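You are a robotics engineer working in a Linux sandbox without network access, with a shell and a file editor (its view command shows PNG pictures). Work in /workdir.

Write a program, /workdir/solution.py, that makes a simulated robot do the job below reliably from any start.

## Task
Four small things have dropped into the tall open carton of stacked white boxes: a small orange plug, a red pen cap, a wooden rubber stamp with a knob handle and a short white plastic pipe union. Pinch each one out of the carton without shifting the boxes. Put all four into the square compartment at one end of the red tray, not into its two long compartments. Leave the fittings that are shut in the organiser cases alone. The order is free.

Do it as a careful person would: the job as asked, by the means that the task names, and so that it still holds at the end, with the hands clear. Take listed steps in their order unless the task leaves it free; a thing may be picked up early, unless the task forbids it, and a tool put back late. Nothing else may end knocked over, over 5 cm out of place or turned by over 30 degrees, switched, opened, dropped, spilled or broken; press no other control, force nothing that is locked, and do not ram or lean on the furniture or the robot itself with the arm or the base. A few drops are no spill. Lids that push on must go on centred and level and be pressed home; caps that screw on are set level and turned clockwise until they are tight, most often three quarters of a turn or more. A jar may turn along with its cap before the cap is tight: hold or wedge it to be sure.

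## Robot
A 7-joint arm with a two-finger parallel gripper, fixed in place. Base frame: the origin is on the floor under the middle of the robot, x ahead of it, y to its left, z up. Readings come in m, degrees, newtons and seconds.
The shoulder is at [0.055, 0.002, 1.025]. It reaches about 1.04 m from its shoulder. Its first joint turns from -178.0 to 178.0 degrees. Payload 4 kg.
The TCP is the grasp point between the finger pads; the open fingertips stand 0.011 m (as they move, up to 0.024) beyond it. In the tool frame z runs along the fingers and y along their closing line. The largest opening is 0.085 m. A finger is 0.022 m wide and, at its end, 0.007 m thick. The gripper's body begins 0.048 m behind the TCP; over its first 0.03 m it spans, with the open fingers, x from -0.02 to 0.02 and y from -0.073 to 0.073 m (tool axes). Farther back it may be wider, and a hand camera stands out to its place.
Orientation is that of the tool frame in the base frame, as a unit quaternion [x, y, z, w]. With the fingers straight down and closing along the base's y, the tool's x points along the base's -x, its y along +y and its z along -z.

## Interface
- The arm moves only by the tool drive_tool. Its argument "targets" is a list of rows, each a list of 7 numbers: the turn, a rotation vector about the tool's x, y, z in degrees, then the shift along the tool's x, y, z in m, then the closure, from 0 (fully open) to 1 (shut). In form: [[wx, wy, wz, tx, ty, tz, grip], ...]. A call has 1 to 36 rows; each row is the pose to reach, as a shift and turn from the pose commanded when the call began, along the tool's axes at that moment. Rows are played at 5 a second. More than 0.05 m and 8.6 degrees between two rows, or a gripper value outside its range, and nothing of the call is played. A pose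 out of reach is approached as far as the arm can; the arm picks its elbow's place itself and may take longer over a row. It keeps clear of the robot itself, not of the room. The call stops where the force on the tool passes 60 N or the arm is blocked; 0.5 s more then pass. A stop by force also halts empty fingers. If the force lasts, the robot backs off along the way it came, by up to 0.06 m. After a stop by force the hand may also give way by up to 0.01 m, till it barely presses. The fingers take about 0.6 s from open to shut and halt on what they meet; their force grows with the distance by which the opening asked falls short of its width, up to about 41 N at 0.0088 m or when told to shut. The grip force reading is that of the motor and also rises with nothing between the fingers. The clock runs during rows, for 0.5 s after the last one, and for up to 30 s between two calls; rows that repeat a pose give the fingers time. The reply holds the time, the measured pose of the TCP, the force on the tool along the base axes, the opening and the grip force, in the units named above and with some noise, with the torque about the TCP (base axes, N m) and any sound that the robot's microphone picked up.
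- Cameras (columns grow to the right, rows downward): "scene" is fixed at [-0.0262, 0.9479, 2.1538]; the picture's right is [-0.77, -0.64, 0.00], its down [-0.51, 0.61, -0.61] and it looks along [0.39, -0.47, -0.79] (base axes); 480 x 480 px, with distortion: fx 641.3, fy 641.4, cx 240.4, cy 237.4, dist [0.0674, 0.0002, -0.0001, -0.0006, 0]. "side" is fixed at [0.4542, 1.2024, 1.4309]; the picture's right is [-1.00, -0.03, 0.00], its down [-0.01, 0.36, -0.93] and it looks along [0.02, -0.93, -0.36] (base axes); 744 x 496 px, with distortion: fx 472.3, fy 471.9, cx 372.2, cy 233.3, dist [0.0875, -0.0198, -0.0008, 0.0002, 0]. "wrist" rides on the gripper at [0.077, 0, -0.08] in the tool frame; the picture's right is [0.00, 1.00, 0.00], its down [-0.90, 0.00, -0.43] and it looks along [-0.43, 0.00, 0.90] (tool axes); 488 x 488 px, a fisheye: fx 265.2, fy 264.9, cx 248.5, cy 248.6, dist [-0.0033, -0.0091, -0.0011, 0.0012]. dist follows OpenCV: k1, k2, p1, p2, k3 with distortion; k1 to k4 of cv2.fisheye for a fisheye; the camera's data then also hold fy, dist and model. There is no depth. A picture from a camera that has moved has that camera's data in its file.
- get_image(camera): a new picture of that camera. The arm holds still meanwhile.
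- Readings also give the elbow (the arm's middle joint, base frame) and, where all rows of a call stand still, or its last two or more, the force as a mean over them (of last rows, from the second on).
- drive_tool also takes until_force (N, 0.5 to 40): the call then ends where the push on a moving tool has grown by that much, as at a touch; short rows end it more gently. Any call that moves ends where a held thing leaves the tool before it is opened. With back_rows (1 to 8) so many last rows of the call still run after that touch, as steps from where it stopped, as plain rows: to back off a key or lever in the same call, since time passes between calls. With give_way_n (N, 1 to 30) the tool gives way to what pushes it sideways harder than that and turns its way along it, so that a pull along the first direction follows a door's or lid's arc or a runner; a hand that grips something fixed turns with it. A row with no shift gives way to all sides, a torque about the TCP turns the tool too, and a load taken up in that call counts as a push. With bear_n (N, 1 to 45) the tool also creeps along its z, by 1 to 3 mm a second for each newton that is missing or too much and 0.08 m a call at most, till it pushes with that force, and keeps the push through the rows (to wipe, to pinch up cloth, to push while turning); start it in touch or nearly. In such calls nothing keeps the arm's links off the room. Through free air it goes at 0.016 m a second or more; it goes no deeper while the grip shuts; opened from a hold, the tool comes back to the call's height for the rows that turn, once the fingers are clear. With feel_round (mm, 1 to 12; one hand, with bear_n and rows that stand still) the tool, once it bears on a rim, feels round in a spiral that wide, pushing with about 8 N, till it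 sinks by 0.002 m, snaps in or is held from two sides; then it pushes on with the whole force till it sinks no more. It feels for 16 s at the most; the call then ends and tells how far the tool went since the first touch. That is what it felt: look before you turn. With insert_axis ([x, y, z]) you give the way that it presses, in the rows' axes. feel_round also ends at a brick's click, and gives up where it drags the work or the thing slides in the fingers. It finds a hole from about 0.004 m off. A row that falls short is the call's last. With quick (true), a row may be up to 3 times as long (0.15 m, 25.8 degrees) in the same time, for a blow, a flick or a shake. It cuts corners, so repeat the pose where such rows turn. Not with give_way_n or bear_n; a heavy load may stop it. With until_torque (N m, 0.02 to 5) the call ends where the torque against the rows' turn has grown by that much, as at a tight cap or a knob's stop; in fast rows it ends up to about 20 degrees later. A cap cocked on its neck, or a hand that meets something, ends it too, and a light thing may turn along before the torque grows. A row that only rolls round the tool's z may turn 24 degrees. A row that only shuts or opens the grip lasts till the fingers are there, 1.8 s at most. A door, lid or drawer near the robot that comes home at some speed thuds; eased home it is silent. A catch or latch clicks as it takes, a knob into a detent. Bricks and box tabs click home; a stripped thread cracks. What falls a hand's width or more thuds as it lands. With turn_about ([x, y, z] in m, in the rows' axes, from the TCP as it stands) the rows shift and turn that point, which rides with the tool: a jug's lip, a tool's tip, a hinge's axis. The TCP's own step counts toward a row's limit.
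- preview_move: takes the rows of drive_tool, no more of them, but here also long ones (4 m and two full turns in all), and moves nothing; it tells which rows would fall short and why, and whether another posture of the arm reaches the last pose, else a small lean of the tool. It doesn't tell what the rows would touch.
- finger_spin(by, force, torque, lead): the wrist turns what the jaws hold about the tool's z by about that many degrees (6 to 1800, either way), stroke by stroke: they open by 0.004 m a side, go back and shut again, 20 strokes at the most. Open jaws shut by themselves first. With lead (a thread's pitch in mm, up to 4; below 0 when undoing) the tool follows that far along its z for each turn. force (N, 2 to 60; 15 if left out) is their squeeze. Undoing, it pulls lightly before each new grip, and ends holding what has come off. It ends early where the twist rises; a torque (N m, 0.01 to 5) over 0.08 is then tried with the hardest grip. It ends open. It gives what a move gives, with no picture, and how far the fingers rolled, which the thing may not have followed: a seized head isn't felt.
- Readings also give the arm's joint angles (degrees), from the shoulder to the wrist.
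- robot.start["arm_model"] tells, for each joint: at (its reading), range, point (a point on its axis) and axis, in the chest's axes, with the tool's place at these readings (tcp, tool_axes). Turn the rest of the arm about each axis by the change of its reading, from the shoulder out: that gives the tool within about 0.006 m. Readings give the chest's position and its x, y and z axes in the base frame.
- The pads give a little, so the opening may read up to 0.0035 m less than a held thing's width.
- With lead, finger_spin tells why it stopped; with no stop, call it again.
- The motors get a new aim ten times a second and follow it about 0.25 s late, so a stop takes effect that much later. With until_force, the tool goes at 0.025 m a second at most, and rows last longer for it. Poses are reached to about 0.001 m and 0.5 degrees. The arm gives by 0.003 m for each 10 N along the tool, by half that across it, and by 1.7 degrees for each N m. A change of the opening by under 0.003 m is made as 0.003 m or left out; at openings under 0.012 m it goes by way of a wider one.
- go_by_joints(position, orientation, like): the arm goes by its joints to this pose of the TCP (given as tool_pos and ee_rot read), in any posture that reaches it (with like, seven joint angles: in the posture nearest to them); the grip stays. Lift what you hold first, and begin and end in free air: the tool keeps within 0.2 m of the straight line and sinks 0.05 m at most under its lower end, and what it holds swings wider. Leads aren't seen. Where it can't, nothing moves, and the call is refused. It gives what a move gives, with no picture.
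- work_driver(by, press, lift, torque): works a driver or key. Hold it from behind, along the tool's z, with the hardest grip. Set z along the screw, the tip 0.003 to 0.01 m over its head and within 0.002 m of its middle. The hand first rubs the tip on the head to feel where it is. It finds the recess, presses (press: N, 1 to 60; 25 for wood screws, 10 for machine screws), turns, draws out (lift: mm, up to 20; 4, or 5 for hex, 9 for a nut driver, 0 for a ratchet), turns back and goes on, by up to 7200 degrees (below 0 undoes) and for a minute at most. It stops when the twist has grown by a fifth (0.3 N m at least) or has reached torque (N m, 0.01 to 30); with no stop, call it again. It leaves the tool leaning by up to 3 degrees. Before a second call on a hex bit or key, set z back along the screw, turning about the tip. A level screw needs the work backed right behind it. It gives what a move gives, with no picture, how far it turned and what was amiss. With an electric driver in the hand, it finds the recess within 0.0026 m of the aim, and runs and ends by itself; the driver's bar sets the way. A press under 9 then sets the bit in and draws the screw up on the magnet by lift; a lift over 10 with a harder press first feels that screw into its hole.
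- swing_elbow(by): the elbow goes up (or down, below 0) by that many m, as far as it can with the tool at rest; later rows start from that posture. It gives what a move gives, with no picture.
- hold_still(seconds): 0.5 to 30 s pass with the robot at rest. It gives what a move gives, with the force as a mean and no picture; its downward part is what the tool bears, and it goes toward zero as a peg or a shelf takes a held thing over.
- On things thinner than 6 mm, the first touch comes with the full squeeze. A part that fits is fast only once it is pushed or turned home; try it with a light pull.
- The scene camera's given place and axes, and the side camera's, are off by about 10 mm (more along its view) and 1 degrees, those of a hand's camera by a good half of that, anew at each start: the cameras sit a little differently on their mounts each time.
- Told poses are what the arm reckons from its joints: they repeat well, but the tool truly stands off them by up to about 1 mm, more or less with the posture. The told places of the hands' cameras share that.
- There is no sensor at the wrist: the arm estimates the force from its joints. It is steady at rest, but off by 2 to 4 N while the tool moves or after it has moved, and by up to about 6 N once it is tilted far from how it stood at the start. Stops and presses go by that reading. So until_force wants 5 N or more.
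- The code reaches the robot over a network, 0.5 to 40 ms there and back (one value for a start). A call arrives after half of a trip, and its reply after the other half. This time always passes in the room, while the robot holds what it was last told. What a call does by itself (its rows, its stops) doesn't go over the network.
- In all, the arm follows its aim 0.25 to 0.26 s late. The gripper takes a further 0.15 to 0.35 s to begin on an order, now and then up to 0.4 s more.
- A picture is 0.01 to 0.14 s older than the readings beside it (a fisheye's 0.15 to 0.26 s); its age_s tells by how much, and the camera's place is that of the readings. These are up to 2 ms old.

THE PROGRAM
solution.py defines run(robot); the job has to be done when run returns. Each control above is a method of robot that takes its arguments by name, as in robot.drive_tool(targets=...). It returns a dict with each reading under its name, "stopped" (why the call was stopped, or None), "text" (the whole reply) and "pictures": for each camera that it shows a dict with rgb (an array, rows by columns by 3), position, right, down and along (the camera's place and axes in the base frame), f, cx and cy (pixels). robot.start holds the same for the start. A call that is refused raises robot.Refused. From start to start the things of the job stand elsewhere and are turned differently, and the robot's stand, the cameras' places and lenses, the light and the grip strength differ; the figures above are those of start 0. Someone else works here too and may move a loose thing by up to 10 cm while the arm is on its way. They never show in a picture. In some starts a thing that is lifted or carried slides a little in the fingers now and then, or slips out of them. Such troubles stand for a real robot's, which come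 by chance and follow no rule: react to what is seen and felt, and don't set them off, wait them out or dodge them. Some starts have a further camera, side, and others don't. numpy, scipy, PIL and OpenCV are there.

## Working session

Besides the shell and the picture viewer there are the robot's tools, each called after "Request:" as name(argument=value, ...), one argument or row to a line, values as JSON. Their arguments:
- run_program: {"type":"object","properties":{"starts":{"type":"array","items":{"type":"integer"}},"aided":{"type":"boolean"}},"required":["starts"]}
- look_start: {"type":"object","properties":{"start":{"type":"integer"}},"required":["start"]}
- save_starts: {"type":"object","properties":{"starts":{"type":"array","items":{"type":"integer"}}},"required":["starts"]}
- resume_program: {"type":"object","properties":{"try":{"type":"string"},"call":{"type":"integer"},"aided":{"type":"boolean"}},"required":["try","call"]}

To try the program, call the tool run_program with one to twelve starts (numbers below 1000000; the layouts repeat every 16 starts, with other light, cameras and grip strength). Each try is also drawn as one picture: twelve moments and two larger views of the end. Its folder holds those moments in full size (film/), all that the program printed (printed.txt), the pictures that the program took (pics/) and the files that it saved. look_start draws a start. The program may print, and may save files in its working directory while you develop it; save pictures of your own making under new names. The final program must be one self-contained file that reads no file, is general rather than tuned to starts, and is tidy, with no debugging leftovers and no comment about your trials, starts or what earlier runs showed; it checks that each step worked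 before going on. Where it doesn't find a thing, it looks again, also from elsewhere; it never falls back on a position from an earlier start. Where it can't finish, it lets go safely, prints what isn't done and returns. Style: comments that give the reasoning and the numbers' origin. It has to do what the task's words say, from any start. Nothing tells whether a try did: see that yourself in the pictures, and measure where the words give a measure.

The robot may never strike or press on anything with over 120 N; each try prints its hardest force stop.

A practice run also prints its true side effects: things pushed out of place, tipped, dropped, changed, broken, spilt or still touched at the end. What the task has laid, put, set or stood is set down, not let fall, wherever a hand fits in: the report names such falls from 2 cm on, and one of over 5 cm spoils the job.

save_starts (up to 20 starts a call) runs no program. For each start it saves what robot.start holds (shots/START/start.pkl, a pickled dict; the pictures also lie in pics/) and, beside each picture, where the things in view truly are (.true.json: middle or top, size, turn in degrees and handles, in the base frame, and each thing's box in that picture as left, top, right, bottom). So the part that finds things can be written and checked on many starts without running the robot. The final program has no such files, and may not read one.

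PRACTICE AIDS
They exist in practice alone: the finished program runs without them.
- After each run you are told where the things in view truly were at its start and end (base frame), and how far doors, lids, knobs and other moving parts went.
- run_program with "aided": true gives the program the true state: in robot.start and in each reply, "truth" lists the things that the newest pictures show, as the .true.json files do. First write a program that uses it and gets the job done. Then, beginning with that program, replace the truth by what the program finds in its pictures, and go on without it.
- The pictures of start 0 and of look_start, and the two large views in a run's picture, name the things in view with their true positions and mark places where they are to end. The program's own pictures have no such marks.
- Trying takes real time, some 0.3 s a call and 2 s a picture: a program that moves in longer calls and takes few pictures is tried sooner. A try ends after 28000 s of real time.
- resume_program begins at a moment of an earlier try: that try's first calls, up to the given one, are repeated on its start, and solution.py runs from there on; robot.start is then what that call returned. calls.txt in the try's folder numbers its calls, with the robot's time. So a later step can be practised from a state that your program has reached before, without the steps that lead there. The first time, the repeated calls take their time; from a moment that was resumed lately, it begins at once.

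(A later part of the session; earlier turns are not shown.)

```bash
cd /workdir; ls; wc -l src/*; ls dev; df -h /workdir | tail -1; ls -d tries/* runs/* 2>/dev/null | tail -30
```

```text
__pycache__
dev
pics
runs
shots
solution.py
src
src_012
src_before_tidy
start0
   181 src/1_base.py
   224 src/2_arm.py
   201 src/3_world.py
   480 src/4_plan.py
   304 src/5_see.py
   336 src/6_find.py
   459 src/7_job.py
  2185 total
a.txt
a37.py
a38.py
a69.py
aided_tail.py
b.txt
ba0.py
ba1.py
build.sh
c38.py
cache
cam.py
caselib.py
cases.py
chk.py
clut.py
d0.npy
d10.npy
d3.npy
d5.npy
d6.npy
d9.npy
diag.py
dpv0.npy
dpv10.npy
dpv3.npy
dpv5.npy
dpv6.npy
dpv9.npy
drops.py
drops0.txt
e1.py
e2.py
e3.py
e4.py
e5.py
e6.py
e7.py
e8.py
ed.py
edges.py
fing.py
fk.py
fset.py
ftest.py
handm.py
hard.py
hard2.py
hard3.py
hardlib.py
kin.py
land.py
lg.sh
lib.py
load.py
lying.py
maps.py
moves.py
mv.py
newlay.py
o1.txt
o2.txt
ortho.py
plantest.py
plantest2.py
prof.py
routesa.pkl
routesb.pkl
sabo.py
sc0.png
sc1.png
sc2.png
sc3.png
sheet.py
short.py
summ.py
summ2.py
sweep.py
t.py
t1.py
t2.py
t3.py
t4.py
t5.py
t6.py
tail.py
tidy.py
tidy2.py
traym.py
truthworld.py
v.py
v1.py
v2.py
v3.py
v4.py
var1.py
w.png
w.py
w0.png
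w1.py
w2.png
w2.py
/dev/vda        252G  6.3G   75G   8% /
runs/009_start31
runs/009_start34
runs/009_start36
runs/010_start33
runs/010_start35
runs/010_start37
runs/010_start38
runs/010_start39
runs/010_start40
runs/010_start48
runs/011_start64
runs/011_start65
runs/011_start66
runs/011_start69
runs/011_start70
runs/011_start73
runs/011_start77
runs/012_start41
runs/012_start42
runs/012_start43
runs/012_start44
runs/012_start45
runs/012_start46
runs/012_start47
runs/013_start81
runs/013_start83
runs/013_start85
runs/013_start87
runs/013_start92
runs/013_start95
```

```bash
cd /workdir; cat src/1_base.py src/2_arm.py src/3_world.py
```

```text
"""Pinch four small things out of the tall carton and set them down in the tray's square compartment.

The hand's camera surveys the bench and is calibrated from that survey. Models of the carton, its boxes, the tray
and the four things are fitted to the pictures. Each grasp, path and set-down is then chosen by the room it leaves
between a model of the hand and those models, and is checked by a new picture or by the fingers' readings.

Lengths are in m and angles in radians. The sizes of the things, the tray and the carton are those that calibrated
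pictures of them give; where anything stands is always found anew.
"""
import itertools
from contextlib import suppress
from dataclasses import dataclass, replace
from functools import cached_property, lru_cache

import cv2
import numpy as np
from scipy import fft, ndimage
from scipy.optimize import least_squares
from scipy.sparse import coo_matrix
from scipy.sparse.csgraph import connected_components
from scipy.spatial import ConvexHull, cKDTree
from scipy.spatial.transform import Rotation

UP = np.array([0.0, 0.0, 1.0])
DEG = np.pi / 180


class Trouble(Exception):
    """A step didn't work; the caller looks again and tries anew, or gives up."""


class NoWay(Trouble):
    """The arm can't get to a pose."""


# ---------------------------------------------------------------------------------------------------- geometry

def unit(v):
    return v / (np.linalg.norm(v, axis=-1, keepdims=True) + 1e-12)


def turn(rotvec):
    rotvec = np.array(rotvec, float)
    return Rotation.from_rotvec(rotvec.reshape(-1, 3)).as_matrix().reshape(rotvec.shape[:-1] + (3, 3))


def yawed(angle):
    return turn(np.multiply.outer(angle, UP))


def bearing(angle):
    return np.stack([np.cos(angle), np.sin(angle)], -1)


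def wrap(angle):
    return (angle + np.pi) % (2 * np.pi) - np.pi


def grid(*axes):
    return np.stack(np.meshgrid(*axes, indexing="ij"), -1).reshape(-1, len(axes))


@dataclass(frozen=True, eq=False)
class Frame:
    """A place p and axes R (columns), or a whole array of them."""
    p: np.ndarray
    R: np.ndarray

    def __matmul__(self, inner):
        return Frame(self.p + np.einsum("...ij,...j->...i", self.R, inner.p), self.R @ inner.R)

    def __getitem__(self, index):
        return Frame(self.p[index], self.R[index])

    def __len__(self):
        return len(self.p)

    @property
    def inverse(self):
        back = np.swapaxes(self.R, -1, -2)
        return Frame(-np.einsum("...ij,...j->...i", back, self.p), back)

    def out(self, points):
        """Own coordinates (n, 3) to outer ones (..., n, 3)."""
        return np.asarray(points) @ np.swapaxes(self.R, -1, -2) + self.p[..., None, :]

    def into(self, points):
        return (np.asarray(points) - self.p) @ self.R


def stacked(frames):
    """One flat array of frames from single frames or arrays of them."""
    return Frame(np.vstack([f.p.reshape(-1, 3) for f in frames]), np.vstack([f.R.reshape(-1, 3, 3) for f in frames]))


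def level_frame(p, yaw=0.0):
    return Frame(np.array(p, float), yawed(yaw))


def heading_of(frame):
    return np.arctan2(frame.R[1, 0], frame.R[0, 0])


def box_points(low, high, step):
    points = grid(*[np.linspace(a, b, max(2, round((b - a) / step) + 1)) for a, b in zip(low, high)])
    return points[(np.isclose(points, low) | np.isclose(points, high)).any(1)]


def tube_points(radius, z0, z1, step):
    angle, z = grid(np.linspace(0, 2 * np.pi, int(2 * np.pi * radius / step) + 1, endpoint=False),
                    np.linspace(z0, z1, int(abs(z1 - z0) / step) + 2)).T
    return np.c_[radius * np.cos(angle), radius * np.sin(angle), z]


@dataclass(frozen=True, eq=False)
class Solid:
    """A box, or a cylinder along its z, by its middle and half sizes."""
    frame: Frame
    half: np.ndarray
    round: bool = False

    def distance(self, points):
        q = np.abs((points - self.frame.p.astype(points.dtype)) @ self.frame.R.astype(points.dtype))
        hx, hy, hz = self.half.astype(points.dtype)
        if self.round:
            gaps = [np.hypot(q[..., 0], q[..., 1]) - hx, q[..., 2] - hz]
        else:
            gaps = [q[..., 0] - hx, q[..., 1] - hy, q[..., 2] - hz]
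        return np.sqrt(sum(np.maximum(g, 0) ** 2 for g in gaps)) + np.minimum(np.maximum.reduce(gaps), 0)

    def hides(self, eye, points):
        """Whether the solid lies between an eye and each point."""
        origin, ray = self.frame.into(eye), (points - eye) @ self.frame.R + 1e-12
        ends = (np.array([-self.half, self.half])[:, None] - origin) / ray
        enter, leave = ends.min(0).max(1), ends.max(0).min(1)
        if self.round:
            square = (ray[:, :2] ** 2).sum(1)
            nearest = -(ray[:, :2] @ origin[:2]) / square
            chord = np.sqrt(np.maximum(nearest ** 2 - (origin[:2] @ origin[:2] - self.half[0] ** 2) / square, 0))
            enter, leave = np.maximum(enter, nearest - chord), np.minimum(leave, nearest + chord)
        return np.maximum(enter, 0) < np.minimum(leave, 1)

    def shrunk(self, by):
        return replace(self, half=np.maximum(self.half - by, 1e-4))

    def within(self, outer):
        return replace(self, frame=outer @ self.frame)


def block(low, high, round=False):
    low, high = np.array(low, float), np.array(high, float)
    return Solid(level_frame((low + high) / 2), (high - low) / 2, round)


def distance_to(solids, points, far):
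    """Distance of each point (..., 3) to the nearest solid; nothing beyond far matters."""
    flat = points.reshape(-1, 3).astype(np.float32)
    nearest = np.full(len(flat), far, np.float32)
    x, y, z = flat.T.copy()
    for solid in solids:
        extent = np.abs(solid.frame.R) @ solid.half + far
        low, high = solid.frame.p - extent, solid.frame.p + extent
        near = np.flatnonzero((z < high[2]) & (x > low[0]) & (x < high[0]) & (y > low[1]) & (y < high[1]))
        if len(near):
            nearest[near] = np.minimum(nearest[near], solid.distance(flat[near]))
    return nearest.reshape(points.shape[:-1])


def hidden(solids, eye, points):
    result = np.zeros(len(points), bool)
    for solid in solids:
        result |= solid.hides(eye, points)
    return result


def clearance(solids, frames, points, far):
    """Least distance to the solids of a body (its surface points) in each of the frames."""
    batch = max(1, 200000 // len(points))
    return np.concatenate([distance_to(solids, frames[i:i + batch].out(points), far).min(-1)
                           for i in range(0, len(frames), batch)] or [np.zeros(0)])


# ----------------------------------------------------------------------------------------------- hand and arm

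# The gripper has the linkage of a Robotiq 2F-85. Its sizes are from the robot's description and that maker's drawing,
# those of the parts behind it from pictures of the hand.
FULL_OPENING = 0.085
CAMERA_ON_TOOL = np.array([0.077, 0.0, -0.08])


def finger_knee(opening):
    """(y, z) of the joint that carries a finger. It rides on a 57.5 mm link, so the tips advance as they shut."""
    out = 0.037 - (FULL_OPENING - opening) / 2
    return np.array([0.0132 + out, -0.0775 + np.sqrt(0.0575 ** 2 - out ** 2)])


def tip_depth(opening):
    """How far the fingertips stand beyond the TCP: 11 mm open, 24 mm shut."""
    return finger_knee(opening)[1] + 0.0445


def hand_parts(opening):
    """Surface points of the fingers' and the palm's convex parts, closer together than a finger is thick."""
    hinge, motor, knee = np.array([0.0132, -0.0775]), np.array([0.0306, -0.0835]), finger_knee(opening)
    swing = np.arctan2(0.037, 0.044) - np.arctan2(*(knee - hinge))
    crank = motor + 0.0317 * bearing(swing - 0.119)
    heel, tip, face = knee + [0.018, -0.0065], tip_depth(opening), opening / 2
    finger = [box_points([-0.011, face, tip - 0.0375], [0.011, face + 0.0075, tip], 0.0055),
              box_points([-0.0075, face + 0.013, tip - 0.0375], [0.0075, face + 0.0135, tip - 0.005], 0.0065)]
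    for a, b, half_width in ((hinge, knee, 0.0195), (knee, heel, 0.0135), (heel, crank, 0.0135), (crank, motor, 0.01)):
        along = unit(b - a)
        link = box_points([-half_width, -0.006, -0.004], [half_width, 0.006, np.linalg.norm(b - a) + 0.004], 0.0085)
        finger.append(np.c_[link[:, 0], a + link[:, 1:2] * [along[1], -along[0]] + link[:, 2:] * along])
    palm = box_points([-0.03, -0.02, -0.075], [0.03, 0.02, -0.064], 0.01)
    return finger + [part * [1, -1, 1] for part in finger] + [palm]


@lru_cache(maxsize=None)
def hand_points(opening):
    """Surface points of the whole hand and wrist in the tool frame."""
    return np.vstack(hand_parts(opening) + [
        box_points([-0.032, -0.0425, -0.1], [0.032, 0.0425, -0.075], 0.014),    # housing
        box_points([-0.059, -0.018, -0.116], [-0.035, 0.018, -0.076], 0.008),   # black box opposite the camera
        box_points([0.064, -0.015, -0.11], [0.099, 0.015, -0.077], 0.011),      # camera
        box_points([0.04, -0.047, -0.17], [0.076, 0.047, -0.142], 0.015),       # white module behind it
        tube_points(0.038, -0.1, -0.142, 0.014), tube_points(0.047, -0.142, -0.35, 0.02)])


def swung(lean):
    """The least turn that takes the fingers from straight down to a lean (a level vector, as long as the angle)."""
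    return turn(np.stack([lean[..., 1], -lean[..., 0], np.zeros(lean.shape[:-1])], -1))


def hand_axes(lean, twist):
    """Tool axes for a lean; twist is the bearing of the camera's side of the hand."""
    return swung(np.asarray(lean, float)) @ yawed(twist) @ np.diag([1.0, -1.0, -1.0])


class Arm:
    """Moves the robot and knows what it can reach."""

    def __init__(self, robot):
        self.robot, self.state, self.closure = robot, robot.start, 0.0
        self.trail = stacked([self.tool])   # the poses of the last move, from its beginning
        self.model, self.first_tool = robot.start["arm_model"], self.tool
        self.joints = joints = np.array(self.model["point"]) + robot.start["chest position"]
        self.shoulder = np.array([*joints[0, :2], joints[1, 2]])
        self.upper_arm, self.forearm, self.wrist_to_tcp = np.linalg.norm(
            [joints[3] - joints[1], joints[5] - joints[3], self.tool.p - joints[5]], axis=1)

    @property
    def tool(self):
        return Frame(np.array(self.state["tool_pos"], float), Rotation.from_quat(self.state["ee_rot"]).as_matrix())

    @property
    def opening(self):
        return self.state["gripper_width"]

    @property
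    def halt(self):
        """What stopped the last move, if anything did."""
        return self.state.get("stopped") or ""

    def azimuth(self, p):
        return np.arctan2(p[..., 1] - self.shoulder[1], p[..., 0] - self.shoulder[0])

    def polar(self, azimuth, radius, z, lean, twist=0.0):
        """A tool pose on a bearing from the shoulder, leaning outward with the camera on top, and clear of the mast."""
        tool = Frame(np.array([*(self.shoulder[:2] + radius * bearing(azimuth)), z]),
                     hand_axes(lean * bearing(azimuth), azimuth + twist))
        return replace(tool, p=tool.p + [max(0, 0.02 - self.off_mast(self.posture(tool)[2])), 0, 0])

    def off_mast(self, wrist):
        """The head on the robot's mast hangs over its left shoulder; a raised wrist has to stay 0.1 m ahead of that."""
        x, y, z = np.moveaxis(wrist - self.shoulder, -1, 0)
        return np.maximum.reduce([x - 0.1, -y, y - 0.35, 0.45 - z])

    def posture(self, tools):
        """Joint angles, elbow and wrist for these tool poses with the elbow straight up."""
        wrist = tools.p - self.wrist_to_tcp * tools.R[..., 2]
        line, azimuth = wrist - self.shoulder, self.azimuth(wrist)
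        a, b, c = self.upper_arm, self.forearm, np.linalg.norm(line, axis=-1)
        rise = np.arcsin(line[..., 2] / c) + np.arccos(np.clip((a * a + c * c - b * b) / (2 * a * c), -1, 1))
        bend = np.arccos(np.clip((c * c - a * a - b * b) / (2 * a * b), -1, 1))
        elbow = self.shoulder + a * np.concatenate(
            [np.cos(rise)[..., None] * bearing(azimuth), np.sin(rise)[..., None]], -1)
        fore, fingers = unit(wrist - elbow), tools.R[..., 2]
        elbow_axis, wrist_axis = yawed(azimuth)[..., 1], unit(np.cross(fore, fingers))

        def about(axis, first, second):
            return np.arctan2((np.cross(first, second) * axis).sum(-1), (first * second).sum(-1))

        angles = [azimuth, np.pi / 2 - rise, 0 * rise, bend, -about(fore, elbow_axis, wrist_axis),
                  about(wrist_axis, fore, fingers), -about(fingers, wrist_axis, -tools.R[..., 1])]
        return np.stack(angles, -1), elbow, wrist

    def reaches(self, tools, spare=0.0):
        """True where every joint keeps well off its stops, and the elbow and wrist off their stretched postures."""
        angles, _, wrist = self.posture(tools)
        bend, roll, pitch, twist = np.moveaxis(angles[..., 3:] / DEG, -1, 0)
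        return ((bend > 16 + spare) & (bend < 138 - spare) & (np.abs(roll) < 100) & (pitch > 14)
                & (pitch < 112 - spare) & (np.abs(twist) < 150 - spare) & (self.off_mast(wrist) > 0))

    def lean_and_twist(self, tool):
        """The inverse of hand_axes, with the twist counted so that going there doesn't wind up the last joint."""
        fingers, azimuth = tool.R[:, 2], self.azimuth(tool.p)
        lean = np.arccos(np.clip(-fingers[2], -1, 1)) * unit(fingers[:2])
        side = swung(lean).T @ tool.R[:, 0]
        return lean, azimuth + wrap(np.arctan2(side[1], side[0]) - azimuth)

    def leaned(self, p, lean, twist):
        """Tool poses at points (n, 3), each leaning outward by as little more as the arm needs; and which work."""
        more = np.arange(0, 50, 0.5)[:, None] * DEG * bearing(self.azimuth(p))[:, None]
        axes = hand_axes(np.reshape(lean, (-1, 1, 2)) + more, np.reshape(twist, (-1, 1)))
        good = self.reaches(Frame(p[:, None], axes))
        return Frame(p, axes[np.arange(len(p)), good.argmax(1)]), good.any(1)

    def within_reach(self, p, lean, twist):
        tools, good = self.leaned(p, lean, twist)
        return tools if good.all() else None

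    def follow(self, tools, settle=3, **guard):
        """Play tool poses as rows; False if the arm is stopped or falls short.

        Three repeats let it come to rest before a picture, which is 0.25 s old.
        """
        order, self.trail = list(range(len(tools))) + [len(tools) - 1] * settle, stacked([self.tool, tools])
        for first in range(0, len(order), 36):
            poses = tools[order[first:first + 36]]
            rows = self.tool.inverse @ poses
            turns = Rotation.from_matrix(rows.R).as_rotvec(degrees=True)
            self.state = self.robot.drive_tool(
                targets=np.c_[turns, rows.p, np.full(len(rows), self.closure)].tolist(), **guard)
            if not self.is_at(poses[-1]):
                return False
        return True

    def is_at(self, goal):
        """Poses are reached to 1 mm and 0.5 degrees, and a touch adds up to 3 mm."""
        miss = self.tool.inverse @ goal
        return not self.halt and np.linalg.norm(miss.p) < 0.004 and Rotation.from_matrix(miss.R).magnitude() < 2.5 * DEG

    def travel(self, poses, **how):
        """Follow closely spaced poses, leaving out as many as rows of 30 mm and 7.5 degrees allow."""
        kept, last = [], self.tool
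        for index in range(len(poses) - 1):
            step = last.inverse @ poses[index + 1]
            if np.linalg.norm(step.p) > 0.03 or Rotation.from_matrix(step.R).magnitude() > 7.5 * DEG:
                kept.append(index)
                last = poses[index]
        return self.follow(poses[kept + [len(poses) - 1]], **how)

    def retreat(self):
        """Go back along the last move, from wherever it was stopped."""
        offsets = self.tool.inverse @ self.trail
        reached = (np.linalg.norm(offsets.p, axis=1) + 0.2 * Rotation.from_matrix(offsets.R).magnitude()).argmin()
        return all(self.glide(pose, settle=0) for pose in self.trail[max(reached - 1, 0)::-1])

    def glide(self, goal, step=0.03, **how):
        """Go straight to a pose, by step and at most 6 degrees a row."""
        now = self.tool
        change = Rotation.from_matrix(now.R.T @ goal.R).as_rotvec()
        rows = int(max(np.linalg.norm(goal.p - now.p) / step, np.linalg.norm(change) / (6 * DEG))) + 1
        share = np.arange(1, rows + 1)[:, None] / rows
        return self.follow(Frame(now.p + share * (goal.p - now.p), now.R @ turn(share * change)), **how)

    def set_fingers(self, opening):
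        """Five still rows cover the gripper's delay (0.75 s at worst) and its travel."""
        self.closure = float(np.clip(1 - opening / FULL_OPENING, 0, 1))
        self.state = self.robot.drive_tool(targets=[[0, 0, 0, 0, 0, 0, self.closure]] * 5)

    def rest(self, seconds):
        self.state = self.robot.hold_still(seconds=seconds)

    def way_by_joints(self, goal):
        """The tool's poses if all joints turn evenly till it is at a goal with the elbow up."""
        angles = np.linspace(self.state["joint angles"], self.posture(goal)[0] / DEG, 24) - self.model["at"]
        moved = level_frame([0, 0, 0])
        for angle, point, axis in zip(angles.T * DEG, self.joints, self.model["axis"]):
            axes = turn(np.outer(angle, axis))
            moved = moved @ Frame(point - axes @ point, axes)
        return moved @ self.first_tool

    def go_by_joints(self, goal):
        """Go to a pose in free air and come to rest there with the elbow up."""
        self.trail = self.way_by_joints(goal)
        self.state = self.robot.go_by_joints(
            position=goal.p.tolist(), orientation=Rotation.from_matrix(goal.R).as_quat().tolist(),
            like=(self.posture(goal)[0] / DEG).tolist())
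        if not self.is_at(goal):
            return False
        self.rest(0.5)
        return True

    def may_drift(self, goal):
        """Rows let the first joint run off toward its stop when the upper arm stands near upright, or has begun to."""
        now, then = self.posture(stacked([self.tool, goal]))[0] / DEG
        return min(now[1], then[1]) < 12 or abs(self.state["joint angles"][0] - now[0]) > 45

    def raise_elbow(self):
        """The elbow drifts sideways as the arm works, but reach and clearance are reckoned with it up."""
        sag = self.posture(self.tool)[1][2] - self.state["elbow"][2]
        if sag > 0.012:
            self.state = self.robot.swing_elbow(by=float(sag))


# ------------------------------------------------------------------------------------------------- the things

@dataclass(frozen=True)
class Hold:
    """A way to take a thing between the pads."""
    z: float                # of the middle of the pinch, in the thing's frame
    width: float
    cost: float = 0.0       # of a hold that is less sure
    along: int = None       # the thing's axis along which the pads shut, or None for any line across its z
    x: float = 0.0


@dataclass(frozen=True, eq=False)
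class Kind:
    """A thing turned about its z, with its foot at z = 0."""
    name: str
    profile: tuple          # (radius, z) from the foot up
    bore: float             # radius of the hole in its top, or 0
    base: tuple             # half length, half width and height of a block under it, or ()
    slack: float            # by how much the pads may turn it; the longer it is, the more room that takes
    holds: tuple

    @property
    def height(self):
        return self.profile[-1][1]

    def middle(self, frame):
        return frame.p + frame.R[:, 2] * self.height / 2

    def shift(self, first, second):
        """How far its ends, or a corner of its base, lie apart in two frames. A half turn changes nothing."""
        ends = np.array([[0, 0, 0], [0, 0, self.height], self.base or (0, 0, 0)])
        same = [ends, ends * [-1, -1, 1]] + [[0, 0, self.height] - ends] * (self is UNION)
        return min(np.linalg.norm(first.out(ends) - second.out(other), axis=1).max() for other in same)

    @cached_property
    def solids(self):
        parts = [block([-max(r0, r1)] * 2 + [z0], [max(r0, r1)] * 2 + [z1], round=True)
                 for (r0, z0), (r1, z1) in zip(self.profile, self.profile[1:]) if z1 > z0]
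        if self.base:
            parts.append(block([-self.base[0], -self.base[1], 0], self.base))
        return parts

    @cached_property
    def points(self):
        radii, heights = np.array(self.profile).T
        levels = [(np.interp(z, heights, radii), z) for z in np.arange(heights[0] + 0.004, heights[-1], 0.008)]
        foot = [(r, heights[0]) for r in np.arange(0.002, radii[0] - 0.003, 0.007)]
        parts = [tube_points(r, z, z, 0.006)[::2] for r, z in foot + levels + list(self.profile)]
        if self.base:
            parts.append(box_points([-self.base[0], -self.base[1], 0], self.base, 0.0075))
        return np.vstack(parts)

    @cached_property
    def rests(self):
        """The frames in which it can rest with its middle over the origin of a level floor, upright first."""
        def on_its_side(low_radius, roll):
            # It rolls on its widest part near the foot and on the part near the top that touches next.
            z0 = self.base[2] if self.base else max(z for r, z in self.profile if r == low_radius)
            dip = min(np.arctan2(low_radius - r, z - z0) for r, z in self.profile if z > z0)
            lies_flat = z0 > self.height / 2
            return turn([0, np.pi / 2 + (0 if lies_flat else dip), 0]) @ yawed(roll)

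        if self.base:
            axes = [np.eye(3), on_its_side(self.base[1], np.pi / 2), on_its_side(self.base[0], 0)]
        else:
            axes = [np.eye(3), on_its_side(max(r for r, z in self.profile), 0)]
            if self.profile[0][0] != self.profile[-1][0]:
                axes.append(turn([0, np.pi, 0]))
        return [Frame(np.array([*(-R[:2, 2] * self.height / 2), -(self.points @ R[2]).min()]), R) for R in axes]


def resting(kind, frame):
    """The nearest frame in which a thing that is let go lies flat, on the floor that it touches now."""
    ups = [rest.R[2] * [sx, sy, 1] for rest in kind.rests for sx, sy in ((1, 1), (-1, -1))]
    if not kind.base:
        ups = [np.append(np.hypot(*up[:2]) * unit(frame.R[2, :2]), up[2]) for up in ups]
    axes = Rotation.align_vectors([UP], [frame.R @ max(ups, key=lambda up: up @ frame.R[2])])[0].as_matrix() @ frame.R
    low = frame.out(kind.points)[:, 2].min() - (kind.points @ axes[2]).min()
    return Frame(np.append((kind.middle(frame) - axes[:, 2] * kind.height / 2)[:2], low), axes)


# The first hold of each is the one for a thing that stands free; the others serve when it lies or is hemmed in.
PLUG = Kind("orange plug", ((0.0155, 0), (0.0155, 0.002), (0.0114, 0.002), (0.0106, 0.02)), 0.0086, (), 46 * DEG,
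            (Hold(0.0165, 0.023), Hold(0.002, 0.031, 0.3), Hold(0.01, 0.02, 0.1, along=2)))
CAP = Kind("red pen cap", ((0.0086, 0), (0.0086, 0.0395), (0.0068, 0.042)), 0, (), 46 * DEG,
           (Hold(0.032, 0.018), Hold(0.021, 0.018, 0.1), Hold(0.01, 0.018, 0.2), Hold(0.021, 0.042, 0.5, along=2)))
STAMP = Kind("rubber stamp", ((0.008, 0.0205), (0.008, 0.046), (0.014, 0.0585), (0.014, 0.069), (0.0115, 0.074),
                              (0.0062, 0.078)), 0, (0.0305, 0.0145, 0.0205), 25 * DEG,
             (Hold(0.064, 0.028), Hold(0.01, 0.061, 0.3, along=0), Hold(0.039, 0.078, 0.5, along=2),
              *[Hold(0.01, 0.029, 0.3, along=1, x=x) for x in (-0.02, 0.02)],
              *[Hold(0.01, 0.0205, 0.5, along=2, x=x) for x in (-0.028, 0.028)]))
UNION = Kind("pipe union", ((0.0191, 0), (0.0191, 0.0295), (0.0222, 0.0295), (0.0222, 0.0505), (0.0191, 0.0505),
                            (0.0191, 0.08)), 0.0143, (), 25 * DEG,
             (*[Hold(0.04 + side * z, 0.038, cost) for side in (1, -1) for z, cost in ((0.029, 0), (0.036, 0.35))],
              Hold(0.04, 0.0444, 0.2), Hold(0.04, 0.08, 0.5, along=2)))
# Low things go first: for them the hand must dip deepest into the compartment, so it has to be emptiest.
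KINDS = (PLUG, CAP, STAMP, UNION)

# The tray's frame lies in the middle of its rim, with x toward the square compartment.
TRAY_HALF = (0.1815, 0.0705)
TRAY_HEIGHT, TRAY_FLOOR, DIVIDER_TOP, DIVIDER_X, DIVIDER_END = 0.0875, -0.0835, -0.0165, 0.062, 0.03
SQUARE_LOW, SQUARE_HIGH = np.array([0.066, -0.066]), np.array([0.177, 0.066])

# The carton's frame lies in the middle of its rim, with y along it. Its flaps hang down outside.
CARTON_HALF, CARTON_HEIGHT, FLAP_LENGTH = (0.136, 0.216), 0.308, 0.145


def walls(half, depth, thickness):
    """The four walls under a rectangular rim."""
    (x, y), t = half, thickness / 2
    return ([block([s * x - t, -y - t, -depth], [s * x + t, y + t, 0]) for s in (-1, 1)]
            + [block([-x - t, s * y - t, -depth], [x + t, s * y + t, 0]) for s in (-1, 1)])


TRAY_WALLS = walls(TRAY_HALF, TRAY_HEIGHT, 0.008) + [
    block([DIVIDER_X - 0.003, -TRAY_HALF[1], TRAY_FLOOR], [DIVIDER_X + 0.003, DIVIDER_END + 0.002, DIVIDER_TOP]),
    block([-TRAY_HALF[0], -0.003, TRAY_FLOOR], [DIVIDER_X, 0.003, DIVIDER_TOP])]


def flap_hinge(side):
    """Frame on the middle of one of the carton's four sides: x points out, y along the hinge. Also half its length."""
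    axes = yawed(side * np.pi / 2)
    return Frame(axes[:, 0] * CARTON_HALF[side % 2], axes), CARTON_HALF[1 - side % 2]


def flap(side, angle):
    """A flap that stands off the wall by angle, filled in down to the wall so that no finger goes behind it."""
    hinge, half = flap_hinge(side)
    return [block([-0.004, -half, -FLAP_LENGTH], [0.005, half, 0]).within(hinge @ Frame(np.zeros(3), turn([0, -a, 0])))
            for a in (angle, angle / 2)]


class World:
    """What is known of the bench."""

    def __init__(self):
        self.tray = None        # Frame
        self.carton = None      # Frame
        self.flaps = []         # angle of each flap off its wall
        self.fill = None        # height of the packed boxes' top layer in the carton
        self.boxes = []         # Solids: the boxes stacked on that layer
        self.clutter = []       # Solids: whatever else stands on and behind the bench
        self.things = {}        # Kind: Frame

    @property
    def bench(self):
        return self.tray.p[2] - TRAY_HEIGHT

    @property
    def square(self):
        """The middle of the square compartment, half way down."""
        return self.tray.out([[*(SQUARE_LOW + SQUARE_HIGH) / 2, TRAY_FLOOR / 2]])[0]

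    def beyond(self, points):
        """How far points lie outside the ground that the carton and the tray span, and the bearing of that way out."""
        corners = grid([-1, 1], [-1, 1], [0])
        sides = ConvexHull(np.vstack([self.carton.out(corners * [*CARTON_HALF, 0]),
                                      self.tray.out(corners * [*TRAY_HALF, 0])])[:, :2]).equations
        distances = points[..., :2] @ sides[:, :2].T + sides[:, 2]
        return distances.max(-1), np.arctan2(sides[:, 1], sides[:, 0])[distances.argmax(-1)]

    def floors(self):
        """The level surfaces on which things stand."""
        x, y = CARTON_HALF
        return [block([-2, -2, 0], [2, 2, self.bench]),
                block([-x, -y, -CARTON_HEIGHT], [x, y, self.fill - self.carton.p[2]]).within(self.carton),
                block([-TRAY_HALF[0], -TRAY_HALF[1], -TRAY_HEIGHT], [*TRAY_HALF, TRAY_FLOOR]).within(self.tray)]

    def fixtures(self):
        carton = walls(CARTON_HALF, CARTON_HEIGHT, 0.008) + [s for i, a in enumerate(self.flaps) for s in flap(i, a)]
        return ([s.within(self.carton) for s in carton] + [s.within(self.tray) for s in TRAY_WALLS]
                + self.boxes + self.clutter)

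    def thing_solids(self, but=None):
        return [solid.within(frame) for kind, frame in self.things.items() if kind is not but for solid in kind.solids]

    def obstacles(self, but=None):
        """Everything that stands up from the floors, save one thing."""
        return self.fixtures() + self.thing_solids(but)

    def spots(self, middle, reach):
        """Points 4 mm apart on the open parts of the floors and the boxes' tops, within reach of a middle."""
        places = grid(*[np.arange(-reach, reach, 0.004)] * 2)
        places = middle[:2] + places[np.linalg.norm(places, axis=1) < reach]
        spots = []
        for floor in self.floors() + self.boxes:
            points = np.c_[places, np.full(len(places), floor.frame.p[2] + floor.half[2])]
            spots.append(points[floor.distance(points) < 1e-4])
        spots = np.vstack(spots)
        return spots[distance_to(self.floors() + self.fixtures(), spots + 0.008 * UP, 0.01) > 0.004]

    def in_square(self, kind):
        """Whether a thing lies down in the square compartment; 4 mm allow for the error of the fits."""
        if kind not in self.things:
            return False
        points = self.tray.into(self.things[kind].out(kind.points))
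        return bool((points[:, :2] > SQUARE_LOW - 0.004).all() and (points[:, :2] < SQUARE_HIGH + 0.006).all()
                    and points[:, 2].min() < TRAY_FLOOR + 0.04)
```

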